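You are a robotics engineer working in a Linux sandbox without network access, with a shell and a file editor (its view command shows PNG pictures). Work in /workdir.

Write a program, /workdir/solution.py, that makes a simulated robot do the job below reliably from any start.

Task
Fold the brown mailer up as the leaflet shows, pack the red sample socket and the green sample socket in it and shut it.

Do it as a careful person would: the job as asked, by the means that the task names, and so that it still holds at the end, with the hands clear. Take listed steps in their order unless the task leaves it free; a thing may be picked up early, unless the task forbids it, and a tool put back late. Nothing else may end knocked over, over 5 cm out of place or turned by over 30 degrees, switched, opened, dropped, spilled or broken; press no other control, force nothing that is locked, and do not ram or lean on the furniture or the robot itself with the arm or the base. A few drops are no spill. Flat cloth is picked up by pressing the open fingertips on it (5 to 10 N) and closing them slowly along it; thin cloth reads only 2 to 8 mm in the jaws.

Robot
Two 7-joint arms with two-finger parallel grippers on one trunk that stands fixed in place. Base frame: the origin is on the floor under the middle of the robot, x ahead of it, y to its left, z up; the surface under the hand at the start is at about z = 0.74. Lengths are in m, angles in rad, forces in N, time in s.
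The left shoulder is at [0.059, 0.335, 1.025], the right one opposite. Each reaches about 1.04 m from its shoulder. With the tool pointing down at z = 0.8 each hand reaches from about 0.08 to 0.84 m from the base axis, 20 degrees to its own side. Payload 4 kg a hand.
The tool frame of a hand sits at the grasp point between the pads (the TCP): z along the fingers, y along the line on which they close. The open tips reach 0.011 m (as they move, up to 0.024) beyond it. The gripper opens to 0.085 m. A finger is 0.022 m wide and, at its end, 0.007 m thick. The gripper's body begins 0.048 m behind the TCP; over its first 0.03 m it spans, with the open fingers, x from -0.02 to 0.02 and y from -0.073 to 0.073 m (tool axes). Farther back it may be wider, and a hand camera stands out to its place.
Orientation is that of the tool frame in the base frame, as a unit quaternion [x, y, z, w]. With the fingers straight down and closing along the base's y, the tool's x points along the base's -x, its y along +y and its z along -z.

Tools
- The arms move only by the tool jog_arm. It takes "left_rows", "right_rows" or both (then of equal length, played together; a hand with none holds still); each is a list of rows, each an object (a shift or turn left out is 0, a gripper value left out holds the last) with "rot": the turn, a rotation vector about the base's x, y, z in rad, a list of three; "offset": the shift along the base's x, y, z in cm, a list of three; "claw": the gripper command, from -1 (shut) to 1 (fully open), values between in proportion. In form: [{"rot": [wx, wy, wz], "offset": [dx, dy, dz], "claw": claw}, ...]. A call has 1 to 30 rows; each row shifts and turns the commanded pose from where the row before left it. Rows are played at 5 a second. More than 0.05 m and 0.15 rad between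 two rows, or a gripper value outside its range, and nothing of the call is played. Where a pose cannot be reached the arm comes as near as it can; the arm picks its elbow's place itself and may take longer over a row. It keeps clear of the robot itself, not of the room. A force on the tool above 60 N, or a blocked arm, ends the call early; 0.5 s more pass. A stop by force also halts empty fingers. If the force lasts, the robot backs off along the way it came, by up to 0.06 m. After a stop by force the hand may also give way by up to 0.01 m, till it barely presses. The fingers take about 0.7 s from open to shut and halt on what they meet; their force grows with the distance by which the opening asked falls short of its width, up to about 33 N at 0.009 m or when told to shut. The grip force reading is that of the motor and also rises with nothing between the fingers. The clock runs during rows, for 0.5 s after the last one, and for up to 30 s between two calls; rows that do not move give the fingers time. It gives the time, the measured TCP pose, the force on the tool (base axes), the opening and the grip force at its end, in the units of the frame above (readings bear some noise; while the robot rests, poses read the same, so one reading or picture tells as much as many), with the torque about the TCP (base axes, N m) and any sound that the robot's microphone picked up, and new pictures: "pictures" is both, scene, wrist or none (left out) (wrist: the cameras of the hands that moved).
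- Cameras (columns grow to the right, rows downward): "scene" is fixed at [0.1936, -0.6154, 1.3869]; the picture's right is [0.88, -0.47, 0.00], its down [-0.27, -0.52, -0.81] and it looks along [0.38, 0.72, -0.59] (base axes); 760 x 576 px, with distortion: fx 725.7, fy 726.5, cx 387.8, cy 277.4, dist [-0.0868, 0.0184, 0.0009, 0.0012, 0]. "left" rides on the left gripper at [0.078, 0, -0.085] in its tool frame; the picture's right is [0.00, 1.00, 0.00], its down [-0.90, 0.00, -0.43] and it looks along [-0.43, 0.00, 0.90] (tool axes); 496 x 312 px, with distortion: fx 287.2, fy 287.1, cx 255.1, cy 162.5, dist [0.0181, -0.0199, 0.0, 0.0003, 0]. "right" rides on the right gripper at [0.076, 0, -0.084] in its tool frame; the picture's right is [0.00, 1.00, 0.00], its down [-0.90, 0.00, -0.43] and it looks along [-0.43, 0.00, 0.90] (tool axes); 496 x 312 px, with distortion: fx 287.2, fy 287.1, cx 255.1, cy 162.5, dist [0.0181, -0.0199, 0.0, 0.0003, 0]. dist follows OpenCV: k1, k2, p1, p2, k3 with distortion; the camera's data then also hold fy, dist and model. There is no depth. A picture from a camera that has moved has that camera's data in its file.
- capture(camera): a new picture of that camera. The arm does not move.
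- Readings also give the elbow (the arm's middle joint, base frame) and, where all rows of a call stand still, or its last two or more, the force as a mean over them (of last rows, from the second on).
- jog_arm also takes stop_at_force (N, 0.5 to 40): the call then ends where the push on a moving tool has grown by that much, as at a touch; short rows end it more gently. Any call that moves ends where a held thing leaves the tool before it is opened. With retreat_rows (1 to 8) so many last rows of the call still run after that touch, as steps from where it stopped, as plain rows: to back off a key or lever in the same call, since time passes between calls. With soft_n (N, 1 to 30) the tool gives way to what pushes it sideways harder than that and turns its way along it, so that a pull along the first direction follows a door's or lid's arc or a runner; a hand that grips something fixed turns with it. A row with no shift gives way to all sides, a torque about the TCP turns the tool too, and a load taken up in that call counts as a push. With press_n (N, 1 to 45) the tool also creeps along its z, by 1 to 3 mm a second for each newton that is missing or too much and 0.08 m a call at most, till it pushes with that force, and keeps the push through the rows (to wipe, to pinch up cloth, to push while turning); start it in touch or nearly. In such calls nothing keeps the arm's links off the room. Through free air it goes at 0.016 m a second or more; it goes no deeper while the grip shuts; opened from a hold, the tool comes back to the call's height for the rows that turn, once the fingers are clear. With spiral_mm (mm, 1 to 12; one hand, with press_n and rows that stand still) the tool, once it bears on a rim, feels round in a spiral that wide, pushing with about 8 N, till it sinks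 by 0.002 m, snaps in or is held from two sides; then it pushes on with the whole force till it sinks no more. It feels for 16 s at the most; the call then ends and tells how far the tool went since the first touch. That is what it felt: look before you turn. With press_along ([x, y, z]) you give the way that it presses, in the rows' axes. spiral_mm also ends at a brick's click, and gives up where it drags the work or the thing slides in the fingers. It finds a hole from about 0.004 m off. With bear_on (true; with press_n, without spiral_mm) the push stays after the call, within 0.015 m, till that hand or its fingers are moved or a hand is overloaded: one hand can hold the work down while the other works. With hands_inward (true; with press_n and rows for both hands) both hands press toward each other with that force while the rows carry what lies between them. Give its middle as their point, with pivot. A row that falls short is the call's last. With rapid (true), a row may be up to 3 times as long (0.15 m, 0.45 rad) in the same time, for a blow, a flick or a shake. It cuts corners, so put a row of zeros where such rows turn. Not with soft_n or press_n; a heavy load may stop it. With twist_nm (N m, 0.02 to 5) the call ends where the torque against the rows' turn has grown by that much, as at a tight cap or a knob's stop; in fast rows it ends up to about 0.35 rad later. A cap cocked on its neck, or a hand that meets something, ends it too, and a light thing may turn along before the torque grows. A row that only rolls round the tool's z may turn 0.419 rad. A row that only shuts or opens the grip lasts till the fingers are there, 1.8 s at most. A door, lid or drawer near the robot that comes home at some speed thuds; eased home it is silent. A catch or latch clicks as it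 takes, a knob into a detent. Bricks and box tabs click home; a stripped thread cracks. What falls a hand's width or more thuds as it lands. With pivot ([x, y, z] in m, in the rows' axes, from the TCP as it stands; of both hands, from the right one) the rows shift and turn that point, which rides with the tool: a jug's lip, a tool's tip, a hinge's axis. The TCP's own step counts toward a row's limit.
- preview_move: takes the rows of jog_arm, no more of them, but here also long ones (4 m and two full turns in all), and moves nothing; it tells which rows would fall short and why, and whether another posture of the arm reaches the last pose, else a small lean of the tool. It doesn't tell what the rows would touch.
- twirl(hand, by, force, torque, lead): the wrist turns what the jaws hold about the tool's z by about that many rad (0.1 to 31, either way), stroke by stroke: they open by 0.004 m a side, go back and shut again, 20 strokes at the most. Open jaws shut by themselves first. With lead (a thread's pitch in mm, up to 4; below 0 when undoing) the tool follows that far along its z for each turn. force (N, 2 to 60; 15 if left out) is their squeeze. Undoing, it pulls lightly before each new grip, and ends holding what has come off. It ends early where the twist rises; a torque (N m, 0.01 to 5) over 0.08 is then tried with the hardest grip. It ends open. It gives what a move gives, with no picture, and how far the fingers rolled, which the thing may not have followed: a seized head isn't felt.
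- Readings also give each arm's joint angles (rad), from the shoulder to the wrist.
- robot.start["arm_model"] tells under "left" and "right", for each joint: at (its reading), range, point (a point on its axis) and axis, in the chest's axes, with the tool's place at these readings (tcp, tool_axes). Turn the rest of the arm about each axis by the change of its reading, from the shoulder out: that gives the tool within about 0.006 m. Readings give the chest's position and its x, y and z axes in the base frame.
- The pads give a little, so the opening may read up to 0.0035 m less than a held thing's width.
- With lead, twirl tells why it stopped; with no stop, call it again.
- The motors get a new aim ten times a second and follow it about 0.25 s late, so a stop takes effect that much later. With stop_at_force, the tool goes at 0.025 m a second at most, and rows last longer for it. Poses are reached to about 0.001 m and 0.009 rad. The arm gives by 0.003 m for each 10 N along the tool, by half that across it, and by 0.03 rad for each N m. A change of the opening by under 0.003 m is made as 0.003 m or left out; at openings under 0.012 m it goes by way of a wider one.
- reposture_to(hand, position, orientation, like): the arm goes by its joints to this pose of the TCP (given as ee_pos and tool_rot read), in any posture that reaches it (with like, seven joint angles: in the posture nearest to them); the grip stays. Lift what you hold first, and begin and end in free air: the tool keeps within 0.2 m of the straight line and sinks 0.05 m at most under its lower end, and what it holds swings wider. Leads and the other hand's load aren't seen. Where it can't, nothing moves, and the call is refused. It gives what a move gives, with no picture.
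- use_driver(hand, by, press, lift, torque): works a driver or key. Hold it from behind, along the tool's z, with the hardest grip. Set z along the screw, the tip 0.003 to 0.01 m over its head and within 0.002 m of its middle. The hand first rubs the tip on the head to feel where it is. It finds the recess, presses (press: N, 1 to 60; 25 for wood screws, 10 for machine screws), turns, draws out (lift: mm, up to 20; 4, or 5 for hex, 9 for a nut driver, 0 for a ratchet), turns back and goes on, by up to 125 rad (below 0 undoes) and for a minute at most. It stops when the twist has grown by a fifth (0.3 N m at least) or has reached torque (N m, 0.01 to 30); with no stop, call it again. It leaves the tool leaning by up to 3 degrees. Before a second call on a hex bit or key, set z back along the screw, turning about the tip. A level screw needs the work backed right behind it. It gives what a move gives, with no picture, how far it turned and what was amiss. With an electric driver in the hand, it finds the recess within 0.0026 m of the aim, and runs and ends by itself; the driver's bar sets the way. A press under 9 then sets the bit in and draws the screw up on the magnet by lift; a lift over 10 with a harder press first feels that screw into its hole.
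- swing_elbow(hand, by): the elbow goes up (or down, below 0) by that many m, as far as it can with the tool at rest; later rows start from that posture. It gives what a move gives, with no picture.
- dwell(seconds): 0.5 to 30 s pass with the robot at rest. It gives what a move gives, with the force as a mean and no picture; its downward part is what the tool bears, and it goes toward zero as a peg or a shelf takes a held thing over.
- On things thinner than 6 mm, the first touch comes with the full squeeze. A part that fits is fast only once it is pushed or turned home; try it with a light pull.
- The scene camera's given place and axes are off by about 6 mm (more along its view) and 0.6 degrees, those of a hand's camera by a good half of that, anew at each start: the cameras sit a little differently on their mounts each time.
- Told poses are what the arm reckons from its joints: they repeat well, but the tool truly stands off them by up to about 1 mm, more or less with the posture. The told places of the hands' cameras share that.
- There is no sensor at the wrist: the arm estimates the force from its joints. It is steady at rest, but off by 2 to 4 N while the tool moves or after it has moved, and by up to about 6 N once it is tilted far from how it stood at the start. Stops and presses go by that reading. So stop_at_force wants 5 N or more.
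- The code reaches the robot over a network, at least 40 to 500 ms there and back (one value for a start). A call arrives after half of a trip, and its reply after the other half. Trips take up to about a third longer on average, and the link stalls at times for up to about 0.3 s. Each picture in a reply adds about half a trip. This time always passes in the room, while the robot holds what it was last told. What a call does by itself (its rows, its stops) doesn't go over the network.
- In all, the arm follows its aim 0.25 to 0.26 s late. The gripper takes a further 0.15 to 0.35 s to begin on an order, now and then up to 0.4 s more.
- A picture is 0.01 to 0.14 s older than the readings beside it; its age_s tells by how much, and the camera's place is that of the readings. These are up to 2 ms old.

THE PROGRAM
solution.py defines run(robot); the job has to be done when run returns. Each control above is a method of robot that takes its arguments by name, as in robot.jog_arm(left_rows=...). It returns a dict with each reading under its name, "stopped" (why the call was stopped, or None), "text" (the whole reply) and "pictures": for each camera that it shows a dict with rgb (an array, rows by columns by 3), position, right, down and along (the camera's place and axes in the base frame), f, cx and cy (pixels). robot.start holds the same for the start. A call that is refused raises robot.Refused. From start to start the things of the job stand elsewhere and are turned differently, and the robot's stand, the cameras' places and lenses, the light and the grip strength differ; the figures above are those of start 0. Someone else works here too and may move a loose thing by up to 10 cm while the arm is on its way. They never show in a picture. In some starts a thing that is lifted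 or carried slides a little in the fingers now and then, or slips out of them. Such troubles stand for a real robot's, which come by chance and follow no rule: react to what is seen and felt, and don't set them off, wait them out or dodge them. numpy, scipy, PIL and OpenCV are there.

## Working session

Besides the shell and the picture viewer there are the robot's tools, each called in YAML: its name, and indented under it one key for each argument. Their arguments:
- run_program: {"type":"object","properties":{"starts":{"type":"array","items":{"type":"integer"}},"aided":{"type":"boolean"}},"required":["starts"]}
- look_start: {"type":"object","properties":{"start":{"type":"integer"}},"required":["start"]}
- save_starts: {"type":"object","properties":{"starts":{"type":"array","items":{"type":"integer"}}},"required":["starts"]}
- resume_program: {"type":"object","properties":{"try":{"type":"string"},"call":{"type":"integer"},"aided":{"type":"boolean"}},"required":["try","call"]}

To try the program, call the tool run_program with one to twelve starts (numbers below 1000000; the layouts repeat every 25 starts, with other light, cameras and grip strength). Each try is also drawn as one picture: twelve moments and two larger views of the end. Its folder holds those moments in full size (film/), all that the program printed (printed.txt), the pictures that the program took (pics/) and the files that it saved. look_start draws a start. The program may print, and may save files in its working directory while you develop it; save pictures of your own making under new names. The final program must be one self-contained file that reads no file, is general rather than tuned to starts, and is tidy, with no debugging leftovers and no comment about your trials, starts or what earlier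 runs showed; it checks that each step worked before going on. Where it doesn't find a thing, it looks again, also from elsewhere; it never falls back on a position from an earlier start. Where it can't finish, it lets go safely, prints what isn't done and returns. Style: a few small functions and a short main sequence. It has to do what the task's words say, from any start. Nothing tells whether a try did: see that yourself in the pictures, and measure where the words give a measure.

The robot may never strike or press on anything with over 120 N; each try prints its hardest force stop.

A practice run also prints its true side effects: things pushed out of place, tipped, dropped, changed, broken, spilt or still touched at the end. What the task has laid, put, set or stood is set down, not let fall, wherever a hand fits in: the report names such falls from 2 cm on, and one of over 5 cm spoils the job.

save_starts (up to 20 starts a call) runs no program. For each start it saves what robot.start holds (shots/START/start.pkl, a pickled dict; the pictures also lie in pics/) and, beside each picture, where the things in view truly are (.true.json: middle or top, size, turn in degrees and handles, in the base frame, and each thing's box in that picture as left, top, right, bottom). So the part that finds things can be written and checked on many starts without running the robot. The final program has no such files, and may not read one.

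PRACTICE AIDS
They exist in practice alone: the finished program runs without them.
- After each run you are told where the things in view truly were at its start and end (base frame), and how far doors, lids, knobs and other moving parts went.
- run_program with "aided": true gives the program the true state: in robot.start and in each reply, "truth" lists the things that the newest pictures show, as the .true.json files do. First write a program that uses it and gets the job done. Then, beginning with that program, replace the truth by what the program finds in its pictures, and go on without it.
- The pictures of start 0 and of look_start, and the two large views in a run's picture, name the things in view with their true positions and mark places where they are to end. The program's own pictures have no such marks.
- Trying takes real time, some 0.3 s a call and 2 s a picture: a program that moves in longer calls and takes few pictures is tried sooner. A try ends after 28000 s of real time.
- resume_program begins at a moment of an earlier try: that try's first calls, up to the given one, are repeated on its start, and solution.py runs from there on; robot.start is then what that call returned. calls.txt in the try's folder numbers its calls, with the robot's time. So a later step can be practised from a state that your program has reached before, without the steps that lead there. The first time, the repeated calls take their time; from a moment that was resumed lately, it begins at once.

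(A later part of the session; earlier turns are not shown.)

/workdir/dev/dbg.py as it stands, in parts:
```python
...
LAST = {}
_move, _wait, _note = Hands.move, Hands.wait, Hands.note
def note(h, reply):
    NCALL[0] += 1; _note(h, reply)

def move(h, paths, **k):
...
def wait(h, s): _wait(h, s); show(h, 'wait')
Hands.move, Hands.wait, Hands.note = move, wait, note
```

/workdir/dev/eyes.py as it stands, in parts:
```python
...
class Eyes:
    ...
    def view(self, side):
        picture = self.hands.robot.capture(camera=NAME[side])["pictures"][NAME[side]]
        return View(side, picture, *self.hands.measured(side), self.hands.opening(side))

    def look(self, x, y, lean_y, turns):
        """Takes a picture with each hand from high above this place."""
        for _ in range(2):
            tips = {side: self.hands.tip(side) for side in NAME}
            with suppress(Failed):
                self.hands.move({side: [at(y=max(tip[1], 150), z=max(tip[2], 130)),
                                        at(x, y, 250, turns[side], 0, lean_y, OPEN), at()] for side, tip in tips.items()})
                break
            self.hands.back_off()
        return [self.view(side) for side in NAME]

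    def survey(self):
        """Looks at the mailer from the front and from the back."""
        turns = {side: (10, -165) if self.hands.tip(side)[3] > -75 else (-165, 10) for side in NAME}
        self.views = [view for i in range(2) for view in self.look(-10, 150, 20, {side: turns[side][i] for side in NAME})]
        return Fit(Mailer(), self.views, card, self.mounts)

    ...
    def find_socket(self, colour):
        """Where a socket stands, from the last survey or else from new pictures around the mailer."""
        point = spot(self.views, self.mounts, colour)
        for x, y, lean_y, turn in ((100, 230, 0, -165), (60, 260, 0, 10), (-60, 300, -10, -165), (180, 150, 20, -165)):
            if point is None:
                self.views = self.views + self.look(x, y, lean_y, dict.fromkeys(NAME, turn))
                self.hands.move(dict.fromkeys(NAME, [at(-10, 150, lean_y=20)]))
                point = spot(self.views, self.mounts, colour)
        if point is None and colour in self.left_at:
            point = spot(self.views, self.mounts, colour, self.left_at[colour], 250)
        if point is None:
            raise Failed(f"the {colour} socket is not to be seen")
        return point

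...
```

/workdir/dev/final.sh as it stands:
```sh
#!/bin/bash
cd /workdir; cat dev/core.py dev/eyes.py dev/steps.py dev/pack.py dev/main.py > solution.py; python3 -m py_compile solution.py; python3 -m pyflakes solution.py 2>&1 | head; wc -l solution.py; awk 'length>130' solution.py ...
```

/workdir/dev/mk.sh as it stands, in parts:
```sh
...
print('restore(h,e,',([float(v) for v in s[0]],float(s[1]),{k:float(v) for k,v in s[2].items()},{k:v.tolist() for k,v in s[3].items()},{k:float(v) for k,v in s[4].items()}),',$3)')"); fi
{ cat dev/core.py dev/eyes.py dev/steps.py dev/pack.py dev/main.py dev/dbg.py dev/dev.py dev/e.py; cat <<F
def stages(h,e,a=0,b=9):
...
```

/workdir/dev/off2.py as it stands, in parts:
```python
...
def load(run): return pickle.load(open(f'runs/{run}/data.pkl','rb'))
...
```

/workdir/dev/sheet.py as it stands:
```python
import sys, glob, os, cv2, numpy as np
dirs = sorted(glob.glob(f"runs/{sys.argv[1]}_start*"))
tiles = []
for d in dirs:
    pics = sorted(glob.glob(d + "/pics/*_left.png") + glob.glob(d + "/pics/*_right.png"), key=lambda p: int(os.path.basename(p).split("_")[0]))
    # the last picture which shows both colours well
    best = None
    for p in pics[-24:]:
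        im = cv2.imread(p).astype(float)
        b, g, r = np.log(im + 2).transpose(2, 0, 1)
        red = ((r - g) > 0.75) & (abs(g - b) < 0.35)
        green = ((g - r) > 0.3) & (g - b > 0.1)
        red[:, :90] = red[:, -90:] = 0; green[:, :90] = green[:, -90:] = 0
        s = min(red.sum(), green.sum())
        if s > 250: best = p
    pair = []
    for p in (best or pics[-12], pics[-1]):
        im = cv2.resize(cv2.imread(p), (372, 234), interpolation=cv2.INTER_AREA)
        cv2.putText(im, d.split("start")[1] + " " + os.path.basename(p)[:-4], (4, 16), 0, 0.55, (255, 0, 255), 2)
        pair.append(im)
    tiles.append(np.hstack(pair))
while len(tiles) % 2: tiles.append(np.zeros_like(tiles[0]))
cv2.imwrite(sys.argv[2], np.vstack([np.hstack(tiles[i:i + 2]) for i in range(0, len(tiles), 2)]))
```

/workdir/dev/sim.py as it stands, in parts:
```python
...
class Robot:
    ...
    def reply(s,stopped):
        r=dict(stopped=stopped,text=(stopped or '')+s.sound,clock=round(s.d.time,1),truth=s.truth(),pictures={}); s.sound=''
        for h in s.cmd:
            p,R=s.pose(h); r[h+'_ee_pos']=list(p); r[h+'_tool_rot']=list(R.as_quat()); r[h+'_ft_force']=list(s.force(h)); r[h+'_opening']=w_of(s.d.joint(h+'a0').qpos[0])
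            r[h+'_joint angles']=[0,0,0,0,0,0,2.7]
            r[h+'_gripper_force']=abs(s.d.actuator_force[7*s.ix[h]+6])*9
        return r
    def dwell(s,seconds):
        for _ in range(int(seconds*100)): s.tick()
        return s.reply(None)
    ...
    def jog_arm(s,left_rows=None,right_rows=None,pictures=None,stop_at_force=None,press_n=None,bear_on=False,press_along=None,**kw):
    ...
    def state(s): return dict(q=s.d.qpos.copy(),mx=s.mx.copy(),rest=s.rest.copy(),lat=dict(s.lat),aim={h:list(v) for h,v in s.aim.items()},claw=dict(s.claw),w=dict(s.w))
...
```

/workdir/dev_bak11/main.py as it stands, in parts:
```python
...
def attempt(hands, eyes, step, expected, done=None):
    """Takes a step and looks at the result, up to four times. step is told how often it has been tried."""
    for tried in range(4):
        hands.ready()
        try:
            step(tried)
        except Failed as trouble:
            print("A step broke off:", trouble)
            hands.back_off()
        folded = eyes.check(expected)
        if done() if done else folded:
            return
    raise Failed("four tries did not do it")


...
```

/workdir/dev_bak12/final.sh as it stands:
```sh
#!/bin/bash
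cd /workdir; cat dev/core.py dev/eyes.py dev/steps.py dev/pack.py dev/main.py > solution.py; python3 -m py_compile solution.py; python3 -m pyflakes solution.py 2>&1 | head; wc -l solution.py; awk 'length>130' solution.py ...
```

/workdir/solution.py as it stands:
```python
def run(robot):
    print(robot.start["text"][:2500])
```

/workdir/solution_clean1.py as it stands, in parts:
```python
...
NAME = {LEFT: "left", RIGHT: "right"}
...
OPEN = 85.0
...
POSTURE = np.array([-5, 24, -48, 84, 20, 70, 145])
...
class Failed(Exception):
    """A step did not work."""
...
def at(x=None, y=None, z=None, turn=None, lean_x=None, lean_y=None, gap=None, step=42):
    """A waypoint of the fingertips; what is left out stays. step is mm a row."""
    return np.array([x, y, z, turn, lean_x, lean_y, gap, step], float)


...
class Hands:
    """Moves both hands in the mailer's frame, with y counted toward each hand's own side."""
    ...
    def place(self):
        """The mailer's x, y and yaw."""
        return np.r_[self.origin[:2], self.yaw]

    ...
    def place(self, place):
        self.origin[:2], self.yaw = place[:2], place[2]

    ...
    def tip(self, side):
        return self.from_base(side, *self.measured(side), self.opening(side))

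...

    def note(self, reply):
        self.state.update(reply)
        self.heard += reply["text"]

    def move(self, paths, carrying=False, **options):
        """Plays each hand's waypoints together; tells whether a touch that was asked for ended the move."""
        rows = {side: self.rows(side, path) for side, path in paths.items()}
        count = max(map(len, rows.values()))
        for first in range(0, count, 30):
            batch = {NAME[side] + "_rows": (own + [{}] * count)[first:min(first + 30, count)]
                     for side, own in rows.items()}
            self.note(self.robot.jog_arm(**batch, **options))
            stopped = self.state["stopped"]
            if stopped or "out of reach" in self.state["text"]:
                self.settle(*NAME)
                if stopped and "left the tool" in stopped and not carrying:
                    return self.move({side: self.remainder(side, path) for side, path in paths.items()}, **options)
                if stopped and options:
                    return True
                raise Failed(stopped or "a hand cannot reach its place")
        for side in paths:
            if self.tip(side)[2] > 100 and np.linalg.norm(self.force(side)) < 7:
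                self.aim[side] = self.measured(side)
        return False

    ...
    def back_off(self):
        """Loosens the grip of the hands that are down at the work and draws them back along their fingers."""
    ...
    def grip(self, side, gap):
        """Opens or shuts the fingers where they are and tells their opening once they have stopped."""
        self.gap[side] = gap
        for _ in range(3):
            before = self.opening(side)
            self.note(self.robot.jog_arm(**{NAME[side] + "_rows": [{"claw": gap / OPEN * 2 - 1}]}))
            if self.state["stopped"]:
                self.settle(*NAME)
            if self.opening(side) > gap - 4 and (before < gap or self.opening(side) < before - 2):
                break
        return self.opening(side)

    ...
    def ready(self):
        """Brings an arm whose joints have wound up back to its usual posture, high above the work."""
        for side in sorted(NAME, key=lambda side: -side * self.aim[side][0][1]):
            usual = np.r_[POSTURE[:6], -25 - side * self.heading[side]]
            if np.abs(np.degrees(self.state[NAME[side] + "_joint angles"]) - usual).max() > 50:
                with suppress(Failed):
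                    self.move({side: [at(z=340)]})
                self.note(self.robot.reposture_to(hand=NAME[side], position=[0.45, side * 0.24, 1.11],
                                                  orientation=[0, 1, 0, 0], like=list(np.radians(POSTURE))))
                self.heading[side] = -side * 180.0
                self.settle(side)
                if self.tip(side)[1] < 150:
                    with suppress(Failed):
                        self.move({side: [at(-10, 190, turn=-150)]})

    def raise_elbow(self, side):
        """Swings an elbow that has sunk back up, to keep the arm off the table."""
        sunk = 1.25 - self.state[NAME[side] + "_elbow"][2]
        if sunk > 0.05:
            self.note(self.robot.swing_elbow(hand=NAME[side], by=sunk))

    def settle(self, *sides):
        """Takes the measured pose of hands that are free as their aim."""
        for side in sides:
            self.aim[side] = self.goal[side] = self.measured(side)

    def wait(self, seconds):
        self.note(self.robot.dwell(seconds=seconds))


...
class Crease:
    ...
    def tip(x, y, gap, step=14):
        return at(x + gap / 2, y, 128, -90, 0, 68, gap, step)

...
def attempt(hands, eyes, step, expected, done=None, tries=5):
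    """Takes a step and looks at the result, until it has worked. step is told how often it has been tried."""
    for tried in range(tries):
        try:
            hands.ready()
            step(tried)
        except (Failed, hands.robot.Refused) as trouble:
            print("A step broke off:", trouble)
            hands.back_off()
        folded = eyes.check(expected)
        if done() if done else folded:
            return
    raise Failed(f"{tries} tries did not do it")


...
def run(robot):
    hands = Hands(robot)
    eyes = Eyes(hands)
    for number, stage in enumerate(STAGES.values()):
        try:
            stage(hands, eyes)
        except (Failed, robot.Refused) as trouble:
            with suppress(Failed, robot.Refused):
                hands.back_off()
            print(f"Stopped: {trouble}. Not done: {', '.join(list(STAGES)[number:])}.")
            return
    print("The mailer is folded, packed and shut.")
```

resume_program:
  try: "069_start318"
  call: 315

```text
start 318: the program ran to its end; ended at 782 s after 0 calls; force stops 0; side effects: none; picture: runs/070_start318/film.png
truly, at the start (base frame, m): brown mailer middle [0.303, 0.088, 0.741], turned -101.0 degrees; red sample socket middle [0.468, 0.349, 0.768], turned 77.0 degrees; green sample socket middle [0.575, -0.112, 0.768], turned -12.0 degrees; caged glass middle [0.413, -0.245, 0.794], turned 0.0 degrees; lantern leaflet middle [0.677, -0.41, 0.873], turned -90.0 degrees; socket lid middle [0.464, 0.35, 0.794], turned to -0.0 degrees (shut 0.0, open 115.0); socket lid middle [0.576, -0.108, 0.794], turned to -0.0 degrees (shut 0.0, open 115.0); new bulb middle [0.263, -0.385, 0.781], turned -90.0 degrees; blackened bulb middle [0.263, -0.445, 0.781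], turned -90.0 degrees; thumb nut middle [0.263, -0.285, 0.747], turned -90.0 degrees; bulb holder middle [0.263, -0.415, 0.75], turned -90.0 degrees; yellow plug middle [0.394, 0.492, 0.746], turned 90.0 degrees; thumb nut middle [0.263, -0.225, 0.747], turned -90.0 degrees; scrap tray middle [0.378, -0.58, 0.757], turned -90.0 degrees; green plug middle [0.342, 0.492, 0.746], turned 90.0 degrees; brown mailer right lid wing middle [0.453, -0.052, 0.741], turned to 0.0 degrees (shut 90.0, open 0.0)
truly, at the end (base frame, m): brown mailer middle [0.348, 0.09, 0.741], turned -86.0 degrees; red sample socket middle [0.468, 0.349, 0.768], turned 77.0 degrees; brown mailer inside top [0.352, 0.09, 0.743], turned -86.0 degrees; green sample socket middle [0.575, -0.112, 0.768], turned -12.0 degrees; brown mailer right lid wing middle [0.412, -0.013, 0.863], turned to -0.4 degrees (shut 90.0, open 0.0); brown mailer tuck flap middle [0.408, 0.094, 0.946], turned to 1.0 degrees (shut 90.0, open 0.0); brown mailer right wall top middle [0.354, 0.0, 0.811], turned to 89.7 degrees (shut 90.0, open 0.0); brown mailer lid middle [0.405, 0.094, 0.863], turned to -1.7 degrees (shut 90.0, open 0.0); brown mailer right outer wall middle [0.355, -0.003, 0.776], turned to 89.6 degrees (shut 90.0, open 0.0); brown mailer right inner wall middle [0.354, 0.004, 0.777], turned to 89.7 degrees (shut 90.0, open 0.0); brown mailer left lid wing middle [0.398, 0.201, 0.863], turned to -0.1 degrees (shut 90.0, open 0.0); brown mailer front wall middle [0.294, 0.087, 0.776], turned to 89.3 degrees (shut 90.0, open 0.0); brown mailer back wall middle [0.403, 0.094, 0.776], turned to 89.4 degrees (shut 90.0, open 0.0); caged glass middle [0.413, -0.245, 0.794], turned 0.0 degrees; brown mailer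 left wall top middle [0.342, 0.18, 0.81], turned to 93.0 degrees (shut 90.0, open 0.0); socket lid middle [0.576, -0.108, 0.794], turned to -0.0 degrees (shut 0.0, open 115.0)
truly, parts that move: socket lid turns from 0 (shut) to 115 (open) degrees: -0 at the start, -0 to -0 on the way, -0 at the end; socket lid turns from 0 (shut) to 115 (open) degrees: -0 at the start, -0 to -0 on the way, -0 at the end; brown mailer right lid wing turns from 90 (shut) to 0 (open) degrees: 0 at the start, -1.1 to 0.1 on the way, -0.4 at the end; brown mailer left back ear turns from 90 (shut) to 0 (open) degrees: 0 at the start, -28.5 to 146.7 on the way, 89.5 at the end; brown mailer left lid wing turns from 90 (shut) to 0 (open) degrees: 0 at the start, -0.1 to 8.6 on the way, -0.1 at the end; brown mailer left wall top turns from 90 (shut) to 0 (open) degrees: 0 at the start, 0 to 96.2 on the way, 93 at the end; brown mailer left inner wall turns from 90 (shut) to 0 (open) degrees: 0 at the start, 0 to 109.5 on the way, 86.4 at the end; brown mailer left outer wall turns from 90 (shut) to 0 (open) degrees: -0 at the start, -0.1 to 90.4 on the way, 89.6 at the end
clock: 781.7
left_ee_pos: [0.3538, 0.2619, 1.0909]
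left_tool_rot: [-0.165, 0.978, -0.128, -0.011]
left_ft_force: [-2.6, 0.7, -2.7]
left_moment: [0.01, -0.54, -0.07]
left_opening: 0.0853
left_gripper_force: 0.0
left_joint angles: [-2.74, 0.044, -2.649, 1.787, -0.241, 1.403, 2.939]
left_elbow: [0.039, 0.32, 1.4452]
right_ee_pos: [0.3492, -0.0643, 0.9996]
right_tool_rot: [0.099, 0.98, 0.171, -0.025]
right_ft_force: [1.3, 0.2, 1.2]
right_moment: [-0.13, 0.06, 0.09]
right_opening: 0.0853
right_gripper_force: 0.0
right_joint angles: [-0.445, 0.361, -1.222, 1.904, 0.087, 0.888, 2.178]
right_elbow: [0.1849, -0.4001, 1.4209]
left joints allow a turn about the tool's z of: [0.0, -5.934]
chest position: [-0.0001, 0.0001, 1.0248]
chest axes: [[1.0, 0.0, 0.0], [0.0, 1.0, 0.0], [0.0, 0.0, 1.0]]
```

View /workdir/runs/069_start320/film.png

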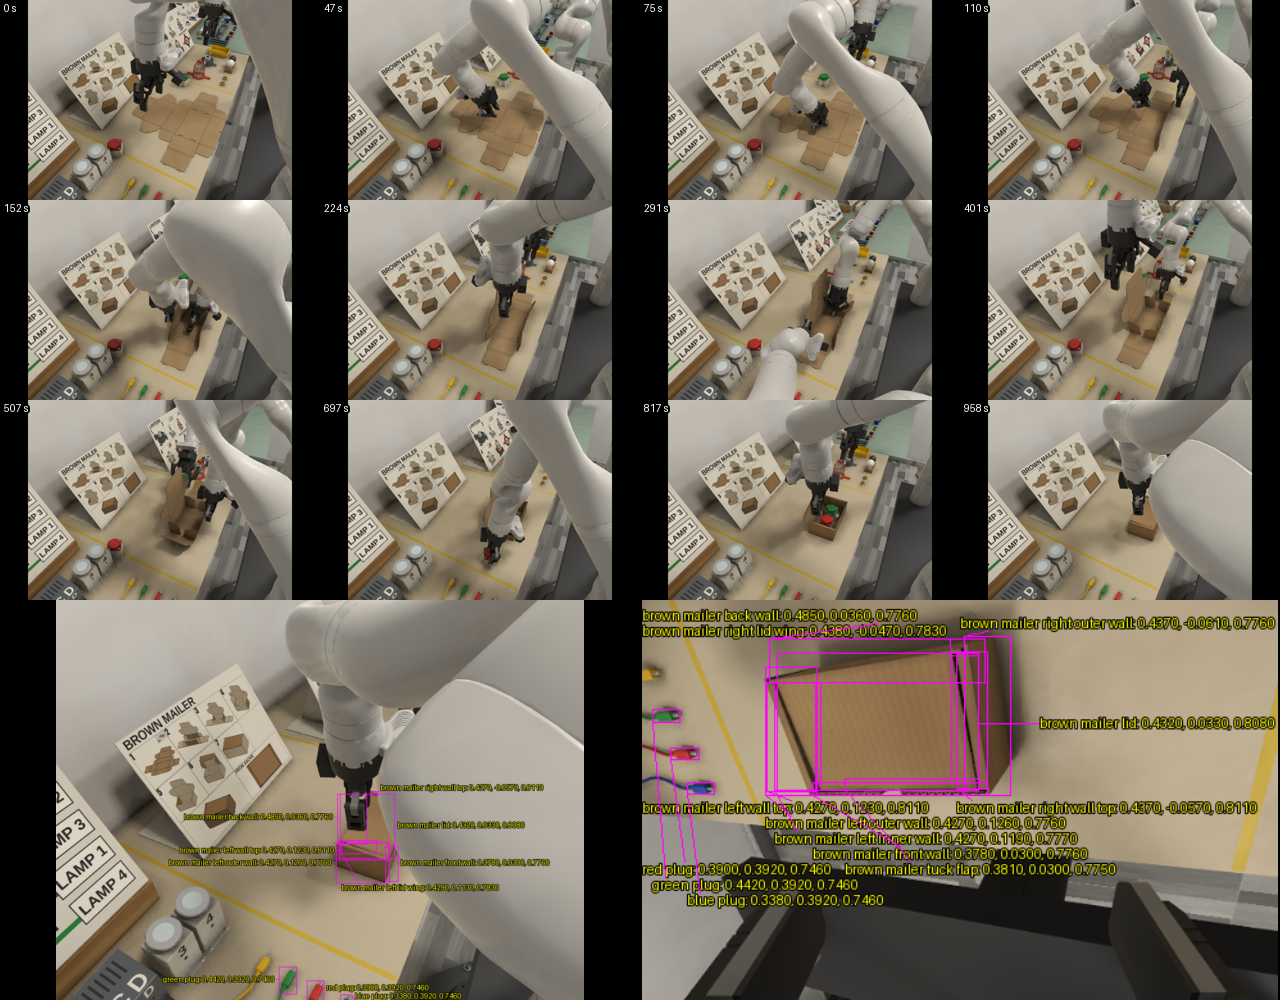

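```bash
cd /workdir; cp solution_clean1.py solution.py; ls runs/069_start320/pics/*.png | xargs -n1 basename | tr '\n' ' '; echo; awk '{print $1,$2,$4}' runs/069_start320/calls.txt | sed -n 1,256p | tr '\n' ';' | sed 's/jog_arm/j/g; s/capture/C/g; s/reposture_to/REP/g'; head -3 runs/069_start320/calls.txt
```

```text
000_left.png 000_right.png 000_scene.png 002_left.png 003_right.png 006_left.png 007_right.png 009_left.png 010_right.png 013_left.png 014_right.png 033_left.png 034_right.png 037_left.png 038_right.png 063_left.png 064_right.png 067_left.png 068_right.png 086_left.png 087_right.png 090_left.png 091_right.png 106_left.png 107_right.png 110_left.png 111_right.png 113_left.png 114_right.png 128_left.png 129_right.png 131_left.png 132_right.png 152_left.png 153_right.png 155_left.png 156_right.png 173_left.png 174_right.png 177_left.png 178_right.png 198_left.png 199_right.png 202_left.png 203_right.png 218_left.png 219_right.png 221_left.png 222_right.png 254_left.png 255_right.png 258_left.png 259_right.png 286_left.png 287_right.png 290_left.png 291_right.png 293_left.png 294_right.png 297_left.png 299_left.png 301_left.png 303_left.png 305_left.png 307_left.png 309_left.png 311_left.png 322_left.png 323_right.png 325_left.png 326_right.png 328_left.png 330_left.png 332_left.png 334_left.png 346_left.png 347_right.png 349_left.png 350_right.png 352_left.png 353_right.png 357_right.png 359_right.png 361_right.png 363_right.png 374_left.png 375_right.png 378_left.png 379_right.png 395_left.png 396_right.png 398_left.png 399_right.png 414_left.png 415_right.png 417_left.png 418_right.png 431_left.png 432_right.png 435_left.png 436_right.png 449_left.png 450_right.png 452_left.png 453_right.png 
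1 2.1 j;2 2.3 C;3 2.6 C;4 8.7 j;5 8.9 C;6 9.2 C;7 12.3 j;8 12.5 C;9 12.8 C;10 18.9 j;11 19.1 C;12 19.5 C;13 27.3 j;14 29.4 j;15 30.6 j;16 34.8 j;17 37.0 j;18 39.5 j;19 40.8 j;20 42.9 j;21 44.8 j;22 46.7 j;23 48.6 j;24 51.6 REP;25 54.1 j;26 54.4 C;27 54.7 C;28 60.7 j;29 61.0 C;30 61.3 C;31 69.5 j;32 70.4 j;33 72.6 j;34 73.7 j;35 74.6 j;36 81.5 j;37 84.6 j;38 86.9 j;39 90.0 j;40 92.0 j;41 95.9 j;42 98.8 j;43 104.5 dwell;44 107.5 j;45 110.2 j;46 113.7 j;47 113.9 C;48 114.2 C;49 120.4 j;50 120.6 C;51 121.0 C;52 125.3 j;53 132.8 j;54 134.4 j;55 136.5 j;56 137.4 j;57 139.5 j;58 144.1 j;59 146.4 j;60 151.7 j;61 154.4 dwell;62 158.4 j;63 161.1 j;64 164.6 j;65 164.8 C;66 165.1 C;67 171.2 j;68 171.4 C;69 171.7 C;70 178.4 j;71 185.1 j;72 187.2 j;73 188.1 j;74 195.6 j;75 198.6 j;76 200.1 j;77 206.8 dwell;78 213.1 j;79 215.0 j;80 217.1 j;81 217.3 C;82 217.7 C;83 223.7 j;84 223.9 C;85 224.2 C;86 232.4 j;87 232.6 C;88 232.9 C;89 234.6 j;90 241.5 j;91 247.0 j;92 248.5 j;93 249.5 j;94 250.4 j;95 251.3 j;96 252.2 j;97 253.6 j;98 255.7 j;99 259.6 j;100 259.8 C;101 260.1 C;102 266.2 j;103 266.4 C;104 266.7 C;105 274.4 j;106 282.1 j;107 285.0 j;108 287.3 j;109 288.3 j;110 290.8 j;111 293.5 j;112 299.2 dwell;113 301.9 j;114 304.6 j;115 307.9 j;116 313.6 dwell;117 317.3 j;118 319.6 j;119 324.3 j;120 324.5 C;121 324.9 C;122 330.9 j;123 331.1 C;124 331.5 C;125 335.5 j;126 339.6 j;127 341.9 j;128 342.8 j;129 345.4 j;130 348.9 j;131 354.6 dwell;132 357.9 j;133 360.6 j;134 364.0 j;135 369.7 dwell;136 372.8 j;137 375.4 j;138 379.3 j;139 379.5 C;140 379.8 C;141 386.6 j;142 386.9 C;143 387.2 C;144 389.1 j;145 392.6 REP;146 399.3 j;147 401.2 j;148 408.6 j;149 412.7 j;150 415.0 j;151 415.9 j;152 417.9 j;153 421.4 j;154 423.9 j;155 425.2 j;156 430.1 j;157 432.9 dwell;158 436.0 j;159 438.3 j;160 443.0 j;161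 443.2 C;162 443.5 C;163 449.6 j;164 449.8 C;165 450.1 C;166 454.1 j;167 458.3 j;168 460.7 j;169 461.6 j;170 463.5 j;171 467.0 j;172 468.8 j;173 470.1 j;174 475.0 j;175 477.8 dwell;176 481.0 j;177 483.5 j;178 487.4 j;179 487.6 C;180 488.0 C;181 494.0 j;182 494.2 C;183 494.6 C;184 496.3 j;185 499.9 REP;186 506.6 j;187 507.8 j;188 509.5 j;189 510.8 j;190 512.4 j;191 513.7 j;192 515.6 j;193 519.5 j;194 522.3 j;195 525.0 dwell;196 527.5 j;197 529.4 j;198 530.8 j;199 531.9 j;200 533.2 j;201 534.9 j;202 537.6 dwell;203 539.4 j;204 541.5 j;205 542.4 j;206 543.9 j;207 545.8 j;208 548.0 dwell;209 549.5 j;210 551.0 j;211 552.9 j;212 557.0 j;213 557.2 C;214 557.6 C;215 563.6 j;216 563.8 C;217 564.1 C;218 572.3 j;219 573.6 j;220 575.3 j;221 576.6 j;222 578.6 j;223 582.6 j;224 585.3 j;225 588.0 dwell;226 590.5 j;227 593.0 j;228 594.3 j;229 595.4 j;230 596.9 j;231 598.7 j;232 601.4 dwell;233 603.1 j;234 605.2 j;235 606.1 j;236 607.5 j;237 609.4 j;238 611.6 dwell;239 612.9 j;240 614.5 j;241 616.3 j;242 620.5 j;243 620.7 C;244 621.0 C;245 627.1 j;246 627.3 C;247 627.6 C;248 635.1 j;249 635.3 C;250 635.6 C;251 637.2 j;252 639.8 j;253 640.0 C;254 641.9 j;255 642.1 C;256 643.8 j;1 2.1 s jog_arm
2 2.3 s capture
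3 2.6 s capture
```

```bash
cd /workdir; cat > dev/tiles.py <<'EOF'
import sys, cv2, numpy as np, json
d = sys.argv[1]; tiles = []
for n in sys.argv[2:]:
    im = cv2.imread(f"runs/{d}/pics/{n}.png"); j = json.load(open(f"runs/{d}/pics/{n}.json"))
    cv2.putText(im, n + " " + str([round(v * 1000) for v in j["position"]]), (4, 16), 0, 0.55, (255, 0, 255), 2); tiles.append(im)
while len(tiles) % 3: tiles.append(np.zeros_like(tiles[0]))
cv2.imwrite("v/a.png", np.vstack([np.hstack(tiles[i:i + 3]) for i in range(0, len(tiles), 3)]))
EOF
python3 dev/tiles.py 069_start320 297_left 299_left 301_left 303_left 305_left 307_left 309_left 311_left 322_left 325_left 328_left 334_left
```

```text
(no output)
```

View /workdir/v/a.png

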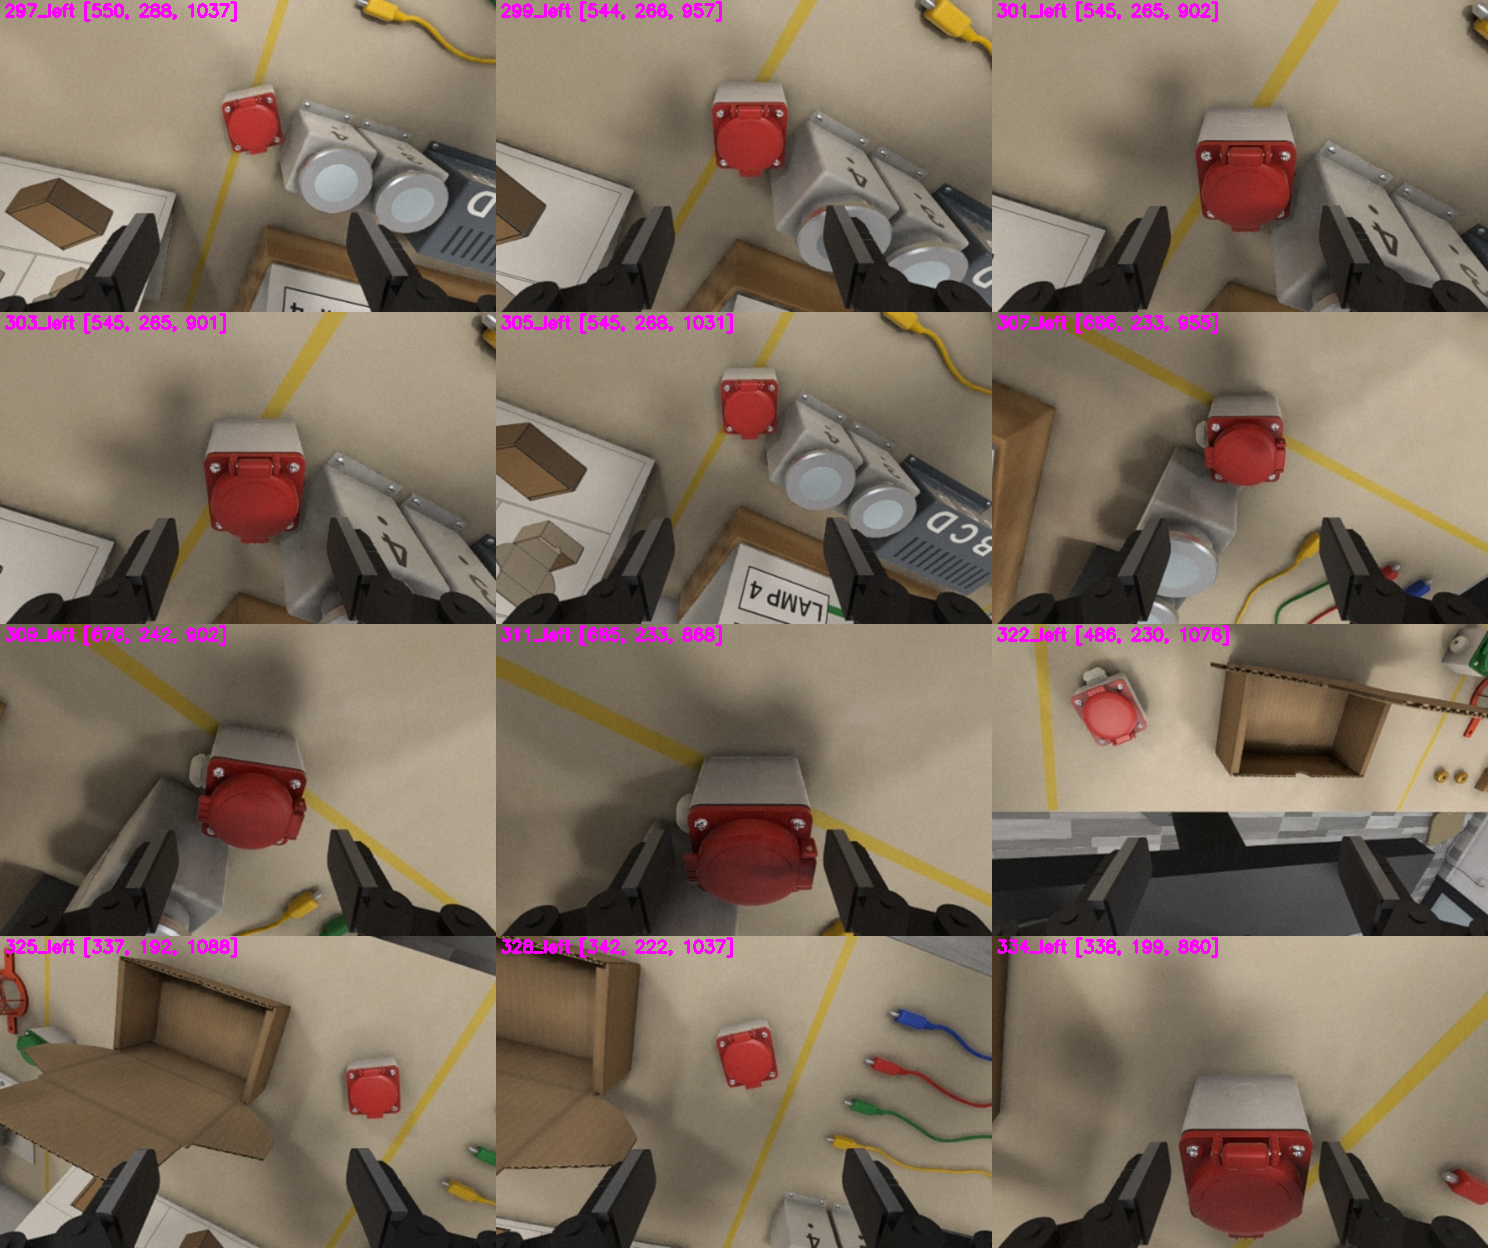

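```bash
cd /workdir; for s in 320 319; do awk '{d=$2-p; p=$2; printf "%s %s%.1f;", $1, substr($4,1,1), d}' runs/069_start$s/calls.txt | tr ';' '\n' | tail -85 | tr '\n' ' '; echo; echo; done;  for s in 320 319 312; do awk '{d=$2-p; p=$2; printf "%s %s%.1f;", $1, substr($4,1,1), d}' runs/069_start$s/calls.txt | tr ';' '\n' | head -50 | tr '\n' ' '; echo; echo; done; ls runs/069_start320/film
```

```text
318 j0.9 319 j2.0 320 j1.9 321 j5.3 322 j3.1 323 j2.5 324 j1.3 325 j1.8 326 j2.5 327 c0.2 328 c0.3 329 j6.1 330 c0.2 331 c0.3 332 j10.6 333 j1.4 334 j0.9 335 j3.9 336 j3.1 337 j1.5 338 j5.8 339 j3.3 340 j1.5 341 j1.9 342 j1.0 343 j1.3 344 j2.3 345 j3.9 346 c0.2 347 c0.3 348 j6.2 349 c0.2 350 c0.4 351 j8.1 352 j5.7 353 j1.3 354 j1.0 355 j5.1 356 j3.4 357 j1.4 358 d1.7 359 j2.5 360 j0.9 361 j1.3 362 j2.2 363 j4.5 364 c0.2 365 c0.4 366 j6.2 367 c0.2 368 c0.4 369 j7.6 370 j1.3 371 j0.9 372 j5.1 373 j3.7 374 j1.4 375 d1.7 376 j2.5 377 j0.9 378 j1.3 379 j2.2 380 j5.2 381 c0.3 382 c0.3 383 j6.0 384 c0.3 385 c0.3 386 j7.4 387 j4.5 388 j3.5 389 j3.0 390 j1.5 391 j1.6 392 j2.1 393 d5.7 394 j1.9 395 j1.4 396 j1.7 397 j4.4 398 c0.2 399 c0.3 400 j6.0 401 c0.2 402 c0.4 

274 j0.8 275 j1.8 276 j1.8 277 j5.0 278 j2.9 279 j2.4 280 j1.3 281 j1.6 282 j2.5 283 c0.0 284 c0.2 285 j5.9 286 c0.1 287 c0.2 288 j10.2 289 j1.2 290 j0.8 291 j3.8 292 j2.8 293 j1.4 294 j5.6 295 j3.2 296 j1.5 297 j1.8 298 j0.8 299 j1.3 300 j2.0 301 j3.8 302 c0.1 303 c0.1 304 j5.9 305 c0.1 306 c0.2 307 j7.0 308 j5.4 309 j1.4 310 j0.9 311 j5.0 312 j2.8 313 j1.2 314 d1.6 315 j3.2 316 j0.8 317 j1.2 318 j2.2 319 j5.1 320 c0.1 321 c0.2 322 j5.9 323 c0.1 324 c0.2 325 j7.1 326 j1.2 327 j0.8 328 j5.1 329 j2.9 330 j1.3 331 d1.6 332 j3.2 333 j0.8 334 j1.2 335 j2.2 336 j5.1 337 c0.2 338 c0.1 339 j5.9 340 c0.0 341 c0.2 342 j7.3 343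 j4.0 344 j3.4 345 j2.4 346 j0.8 347 j1.4 348 j2.0 349 d5.6 350 j1.8 351 j1.1 352 j1.5 353 j4.2 354 c0.1 355 c0.1 356 j5.9 357 c0.1 358 c0.2 

1 j2.1 2 c0.2 3 c0.3 4 j6.1 5 c0.2 6 c0.3 7 j3.1 8 c0.2 9 c0.3 10 j6.1 11 c0.2 12 c0.4 13 j7.8 14 j2.1 15 j1.2 16 j4.2 17 j2.2 18 j2.5 19 j1.3 20 j2.1 21 j1.9 22 j1.9 23 j1.9 24 r3.0 25 j2.5 26 c0.3 27 c0.3 28 j6.0 29 c0.3 30 c0.3 31 j8.2 32 j0.9 33 j2.2 34 j1.1 35 j0.9 36 j6.9 37 j3.1 38 j2.3 39 j3.1 40 j2.0 41 j3.9 42 j2.9 43 d5.7 44 j3.0 45 j2.7 46 j3.5 47 c0.2 48 c0.3 49 j6.2 50 c0.2 

1 j2.0 2 c0.1 3 c0.1 4 j5.9 5 c0.1 6 c0.2 7 j3.0 8 c0.1 9 c0.1 10 j5.9 11 c0.1 12 c0.2 13 j2.6 14 c0.1 15 c0.2 16 j1.5 17 j6.8 18 j2.0 19 j1.0 20 j4.2 21 j2.2 22 j3.1 23 j1.8 24 j3.8 25 j2.8 26 d5.6 27 j2.8 28 j1.8 29 j3.4 30 c0.1 31 c0.1 32 j5.9 33 c0.1 34 c0.2 35 j6.8 36 c0.1 37 c0.2 38 j1.4 39 j4.0 40 j2.6 41 j2.0 42 j0.8 43 j2.0 44 j4.4 45 j2.2 46 j5.2 47 d2.7 48 j4.5 49 j1.9 50 j3.3 

1 j2.1 2 c0.3 3 c0.5 4 j6.1 5 c0.3 6 c0.4 7 j3.4 8 c0.3 9 c0.4 10 j6.1 11 c0.3 12 c0.4 13 j7.8 14 j2.2 15 j1.3 16 j4.3 17 j2.2 18 j3.2 19 j2.0 20 j4.0 21 j3.0 22 d5.8 23 j3.0 24 j2.0 25 j3.6 26 c0.3 27 c0.4 28 j6.2 29 c0.3 30 c0.4 31 j5.0 32 j6.8 33 j2.4 34 j2.2 35 j1.2 36 j1.0 37 j2.2 38 j4.6 39 j2.4 40 j6.2 41 d2.8 42 j4.0 43 j3.0 44 j3.6 45 c0.2 46 c0.4 47 j6.2 48 c0.2 49 c0.5 50 j7.1 

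00_0s.png
01_47s.png
02_75s.png
03_110s.png
04_152s.png
05_224s.png
06_291s.png
07_401s.png
08_507s.png
09_697s.png
10_817s.png
11_958s.png
```

```bash
cd /workdir; cp -r dev dev_bak13; python3 - <<'EOF'
import re
def sub(path, old, new):
    s = open(path).read()
    assert s.count(old) == 1, (path, old, s.count(old))
    open(path, "w").write(s.replace(old, new))

c = "dev/core.py"
sub(c, '''    def note(self, reply):
        self.state.update(reply)
        self.heard += reply["text"]
''', '''    def call(self, control, **arguments):
        """Uses one of the robot's controls and notes the reply."""
        try:
            self.state.update(control(**arguments))
        except self.robot.Refused as refusal:
            self.settle(*NAME)
            raise Failed(refusal) from None
        self.heard += self.state["text"]
''')
sub(c, "self.note(self.robot.jog_arm(**batch, **options))", "self.call(self.robot.jog_arm, **batch, **options)")
sub(c, 'self.note(self.robot.jog_arm(**{NAME[side] + "_rows": [{"claw": gap / OPEN * 2 - 1}]}))',
       'self.call(self.robot.jog_arm, **{NAME[side] + "_rows": [{"claw": gap / OPEN * 2 - 1}]})')
sub(c, '''                self.note(self.robot.reposture_to(hand=NAME[side], position=[0.45, side * 0.24, 1.11],
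                                                  orientation=[0, 1, 0, 0], like=list(np.radians(POSTURE))))
                self.heading[side] = -side * 180.0
                self.settle(side)
                if self.tip(side)[1] < 150:
                    with suppress(Failed):
                        self.move({side: [at(-10, 190, turn=-150)]})
''', '''                with suppress(Failed):
                    self.call(self.robot.reposture_to, hand=NAME[side], position=[0.45, side * 0.24, 1.11],
                              orientation=[0, 1, 0, 0], like=list(np.radians(POSTURE)))
                    self.heading[side] = -side * 180.0
                    self.settle(side)
                    if self.tip(side)[1] < 150:
                        self.move({side: [at(-10, 190, turn=-150)]})
''')
sub(c, "self.note(self.robot.swing_elbow(hand=NAME[side], by=sunk))", "self.call(self.robot.swing_elbow, hand=NAME[side], by=sunk)")
sub(c, "self.note(self.robot.dwell(seconds=seconds))", "self.call(self.robot.dwell, seconds=seconds)")

e = "dev/eyes.py"
sub(e, '''    def look(self, x, y, lean_y, turns):
        """Takes a picture with each hand from high above this place."""
        for _ in range(2):''', '''    def hover(self, x, y, lean_y, turns):
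        """Brings both hands high above this place, or as near to it as they come."""
        for _ in range(2):''')
sub(e, '''                break
            self.hands.back_off()
        return [self.view(side) for side in NAME]
''', '''                return
            self.hands.back_off()

    def look(self, x, y, lean_y, turns):
        """Takes a picture with each hand from high above this place."""
        self.hover(x, y, lean_y, turns)
        return [self.view(side) for side in NAME]
''')
sub(e, "self.hands.move(dict.fromkeys(NAME, [at(-10, 150, lean_y=20)]))", "self.hover(-10, 150, 20, dict.fromkeys(NAME, turn))")

m = "dev/main.py"
sub(m, "except (Failed, hands.robot.Refused) as trouble:", "except Failed as trouble:")
sub(m, '''        except (Failed, robot.Refused) as trouble:
            with suppress(Failed, robot.Refused):''', '''        except Failed as trouble:
            with suppress(Failed):''')

d = "dev/dbg.py"
sub(d, '''_move, _wait, _note = Hands.move, Hands.wait, Hands.note
def note(h, reply):
    NCALL[0] += 1; _note(h, reply)
''', '''_move, _wait, _call = Hands.move, Hands.wait, Hands.call
def call(h, control, **k):
    NCALL[0] += 1; _call(h, control, **k)
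''')
sub(d, "Hands.move, Hands.wait, Hands.note = move, wait, note", "Hands.move, Hands.wait, Hands.call = move, wait, call")
EOF
grep -n "\.note(" dev/*.py | grep -v "_v[12]" | head; dev/final.sh; diff solution_clean1.py solution.py; python3 dev/sheet.py 069 v/sheet069.png
```

```text
python3.13: No module named pyflakes
1220 solution.py
0
161,163c161,168
<     def note(self, reply):
<         self.state.update(reply)
<         self.heard += reply["text"]
---
>     def call(self, control, **arguments):
>         """Uses one of the robot's controls and notes the reply."""
>         try:
>             self.state.update(control(**arguments))
>         except self.robot.Refused as refusal:
>             self.settle(*NAME)
>             raise Failed(refusal) from None
>         self.heard += self.state["text"]
172c177
<             self.note(self.robot.jog_arm(**batch, **options))
---
>             self.call(self.robot.jog_arm, **batch, **options)
211c216
<             self.note(self.robot.jog_arm(**{NAME[side] + "_rows": [{"claw": gap / OPEN * 2 - 1}]}))
---
>             self.call(self.robot.jog_arm, **{NAME[side] + "_rows": [{"claw": gap / OPEN * 2 - 1}]})
236,241c241,246
<                 self.note(self.robot.reposture_to(hand=NAME[side], position=[0.45, side * 0.24, 1.11],
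<                                                   orientation=[0, 1, 0, 0], like=list(np.radians(POSTURE))))
<                 self.heading[side] = -side * 180.0
<                 self.settle(side)
<                 if self.tip(side)[1] < 150:
<                     with suppress(Failed):
---
>                 with suppress(Failed):
>                     self.call(self.robot.reposture_to, hand=NAME[side], position=[0.45, side * 0.24, 1.11],
>                               orientation=[0, 1, 0, 0], like=list(np.radians(POSTURE)))
>                     self.heading[side] = -side * 180.0
>                     self.settle(side)
>                     if self.tip(side)[1] < 150:
248c253
<             self.note(self.robot.swing_elbow(hand=NAME[side], by=sunk))
---
>             self.call(self.robot.swing_elbow, hand=NAME[side], by=sunk)
256c261
<         self.note(self.robot.dwell(seconds=seconds))
---
>         self.call(self.robot.dwell, seconds=seconds)
551,552c556,557
<     def look(self, x, y, lean_y, turns):
<         """Takes a picture with each hand from high above this place."""
---
>     def hover(self, x, y, lean_y, turns):
>         """Brings both hands high above this place, or as near to it as they come."""
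558c563
<                 break
---
>                 return
559a565,568
> 
>     def look(self, x, y, lean_y, turns):
>         """Takes a picture with each hand from high above this place."""
>         self.hover(x, y, lean_y, turns)
601c610
<                 self.hands.move(dict.fromkeys(NAME, [at(-10, 150, lean_y=20)]))
---
>                 self.hover(-10, 150, 20, dict.fromkeys(NAME, turn))
1109c1118
<         except (Failed, hands.robot.Refused) as trouble:
---
>         except Failed as trouble:
1206,1207c1215,1216
<         except (Failed, robot.Refused) as trouble:
<             with suppress(Failed, robot.Refused):
---
>         except Failed as trouble:
>             with suppress(Failed):
```

View /workdir/v/sheet069.png

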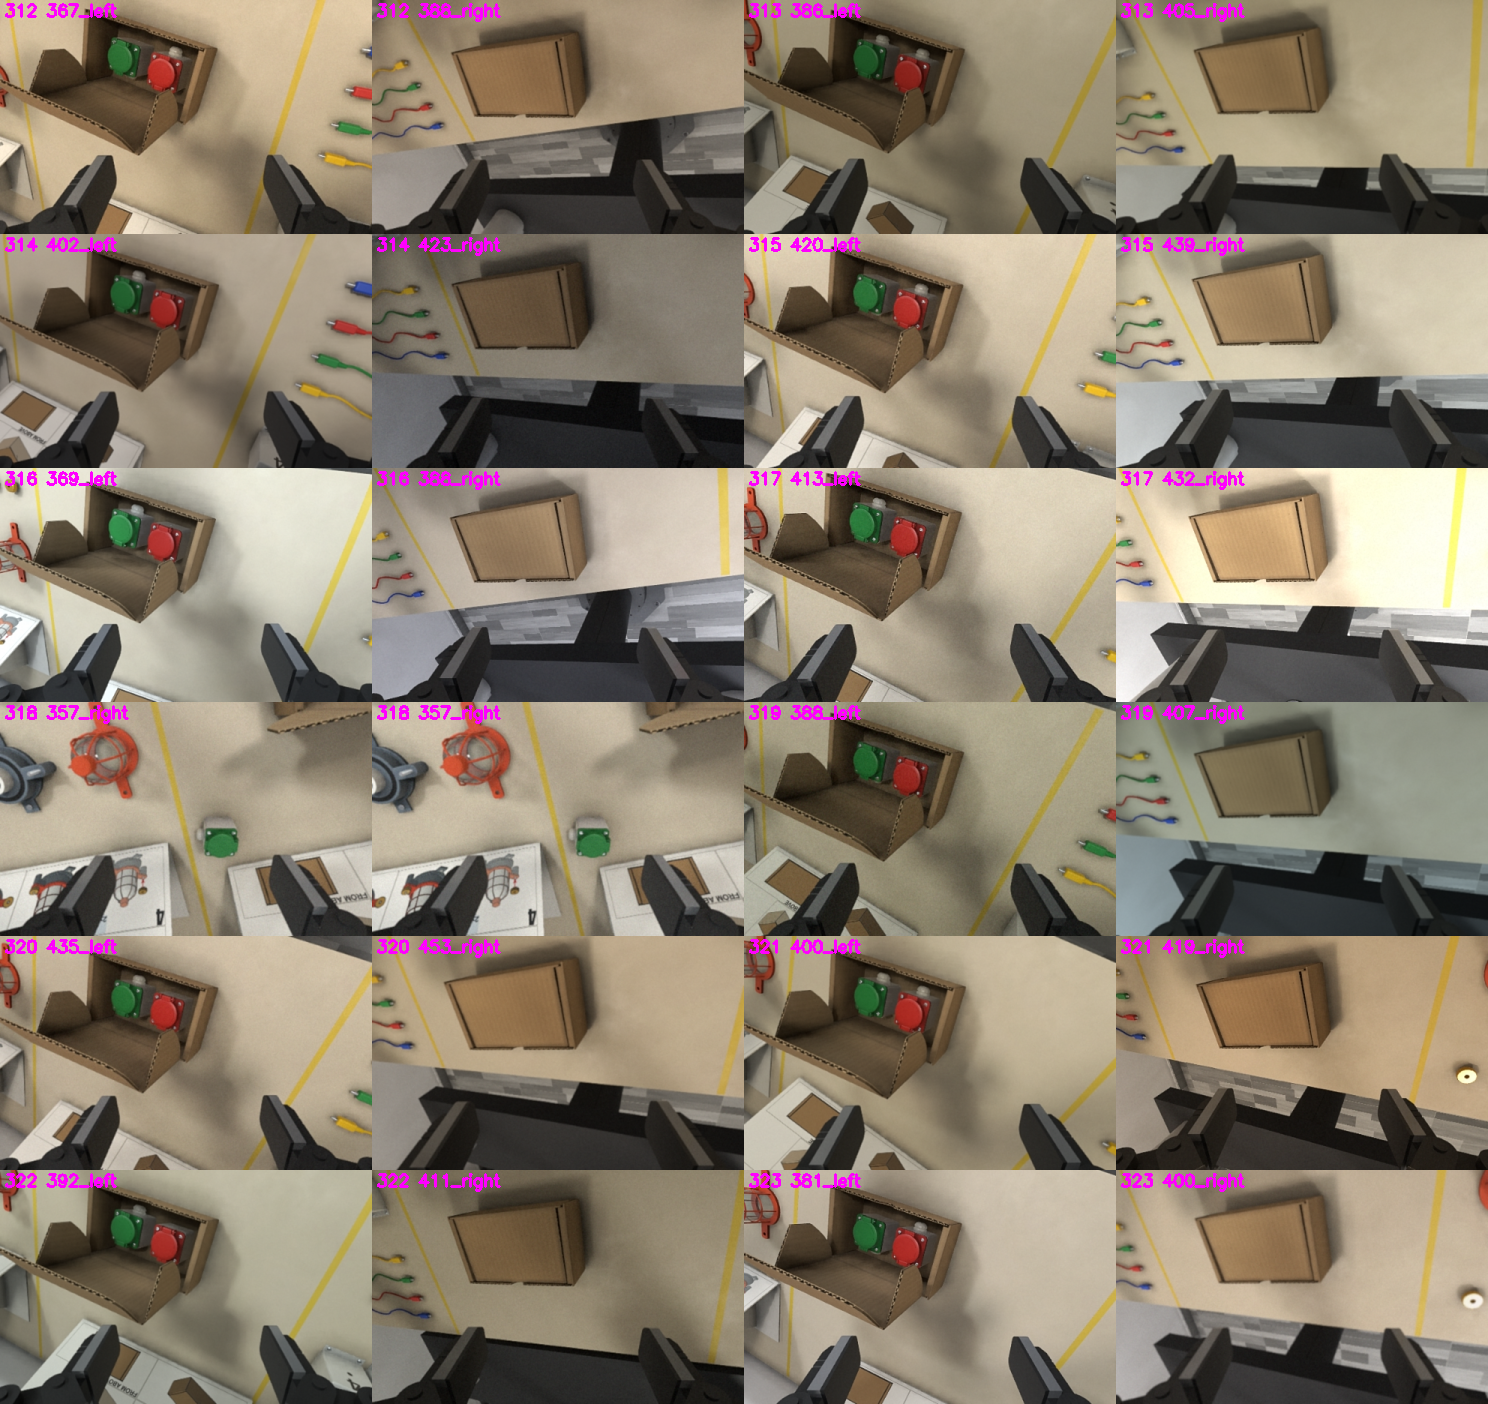

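```bash
cd /workdir; python3 - <<'EOF'
import ast, re
s = open("solution.py").read()
t = ast.parse(s)
names = set()
for n in ast.walk(t):
    if isinstance(n, (ast.FunctionDef, ast.ClassDef)): names.add(n.name)
for n in t.body:
    if isinstance(n, ast.Assign):
        for x in ast.walk(n.targets[0]):
            if isinstance(x, ast.Name): names.add(x.id)
print("unused:", [n for n in names if len(re.findall(r"\b" + n + r"\b", s)) < 2])
EOF
grep -n "FIELDS" dev/*.py | grep -v _v2 | cut -c1-150
```

```text
unused: ['run', 'FIELDS']
dev/core.py:16:FIELDS = ("x", "y", "z", "turn", "lean_x", "lean_y", "gap")
```

```bash
cd /workdir; sed -i '/^FIELDS = /d' dev/core.py; dev/final.sh 2>&1 | tail -2; cp solution.py solution_clean2.py
```

```text
1219 solution.py
0
```

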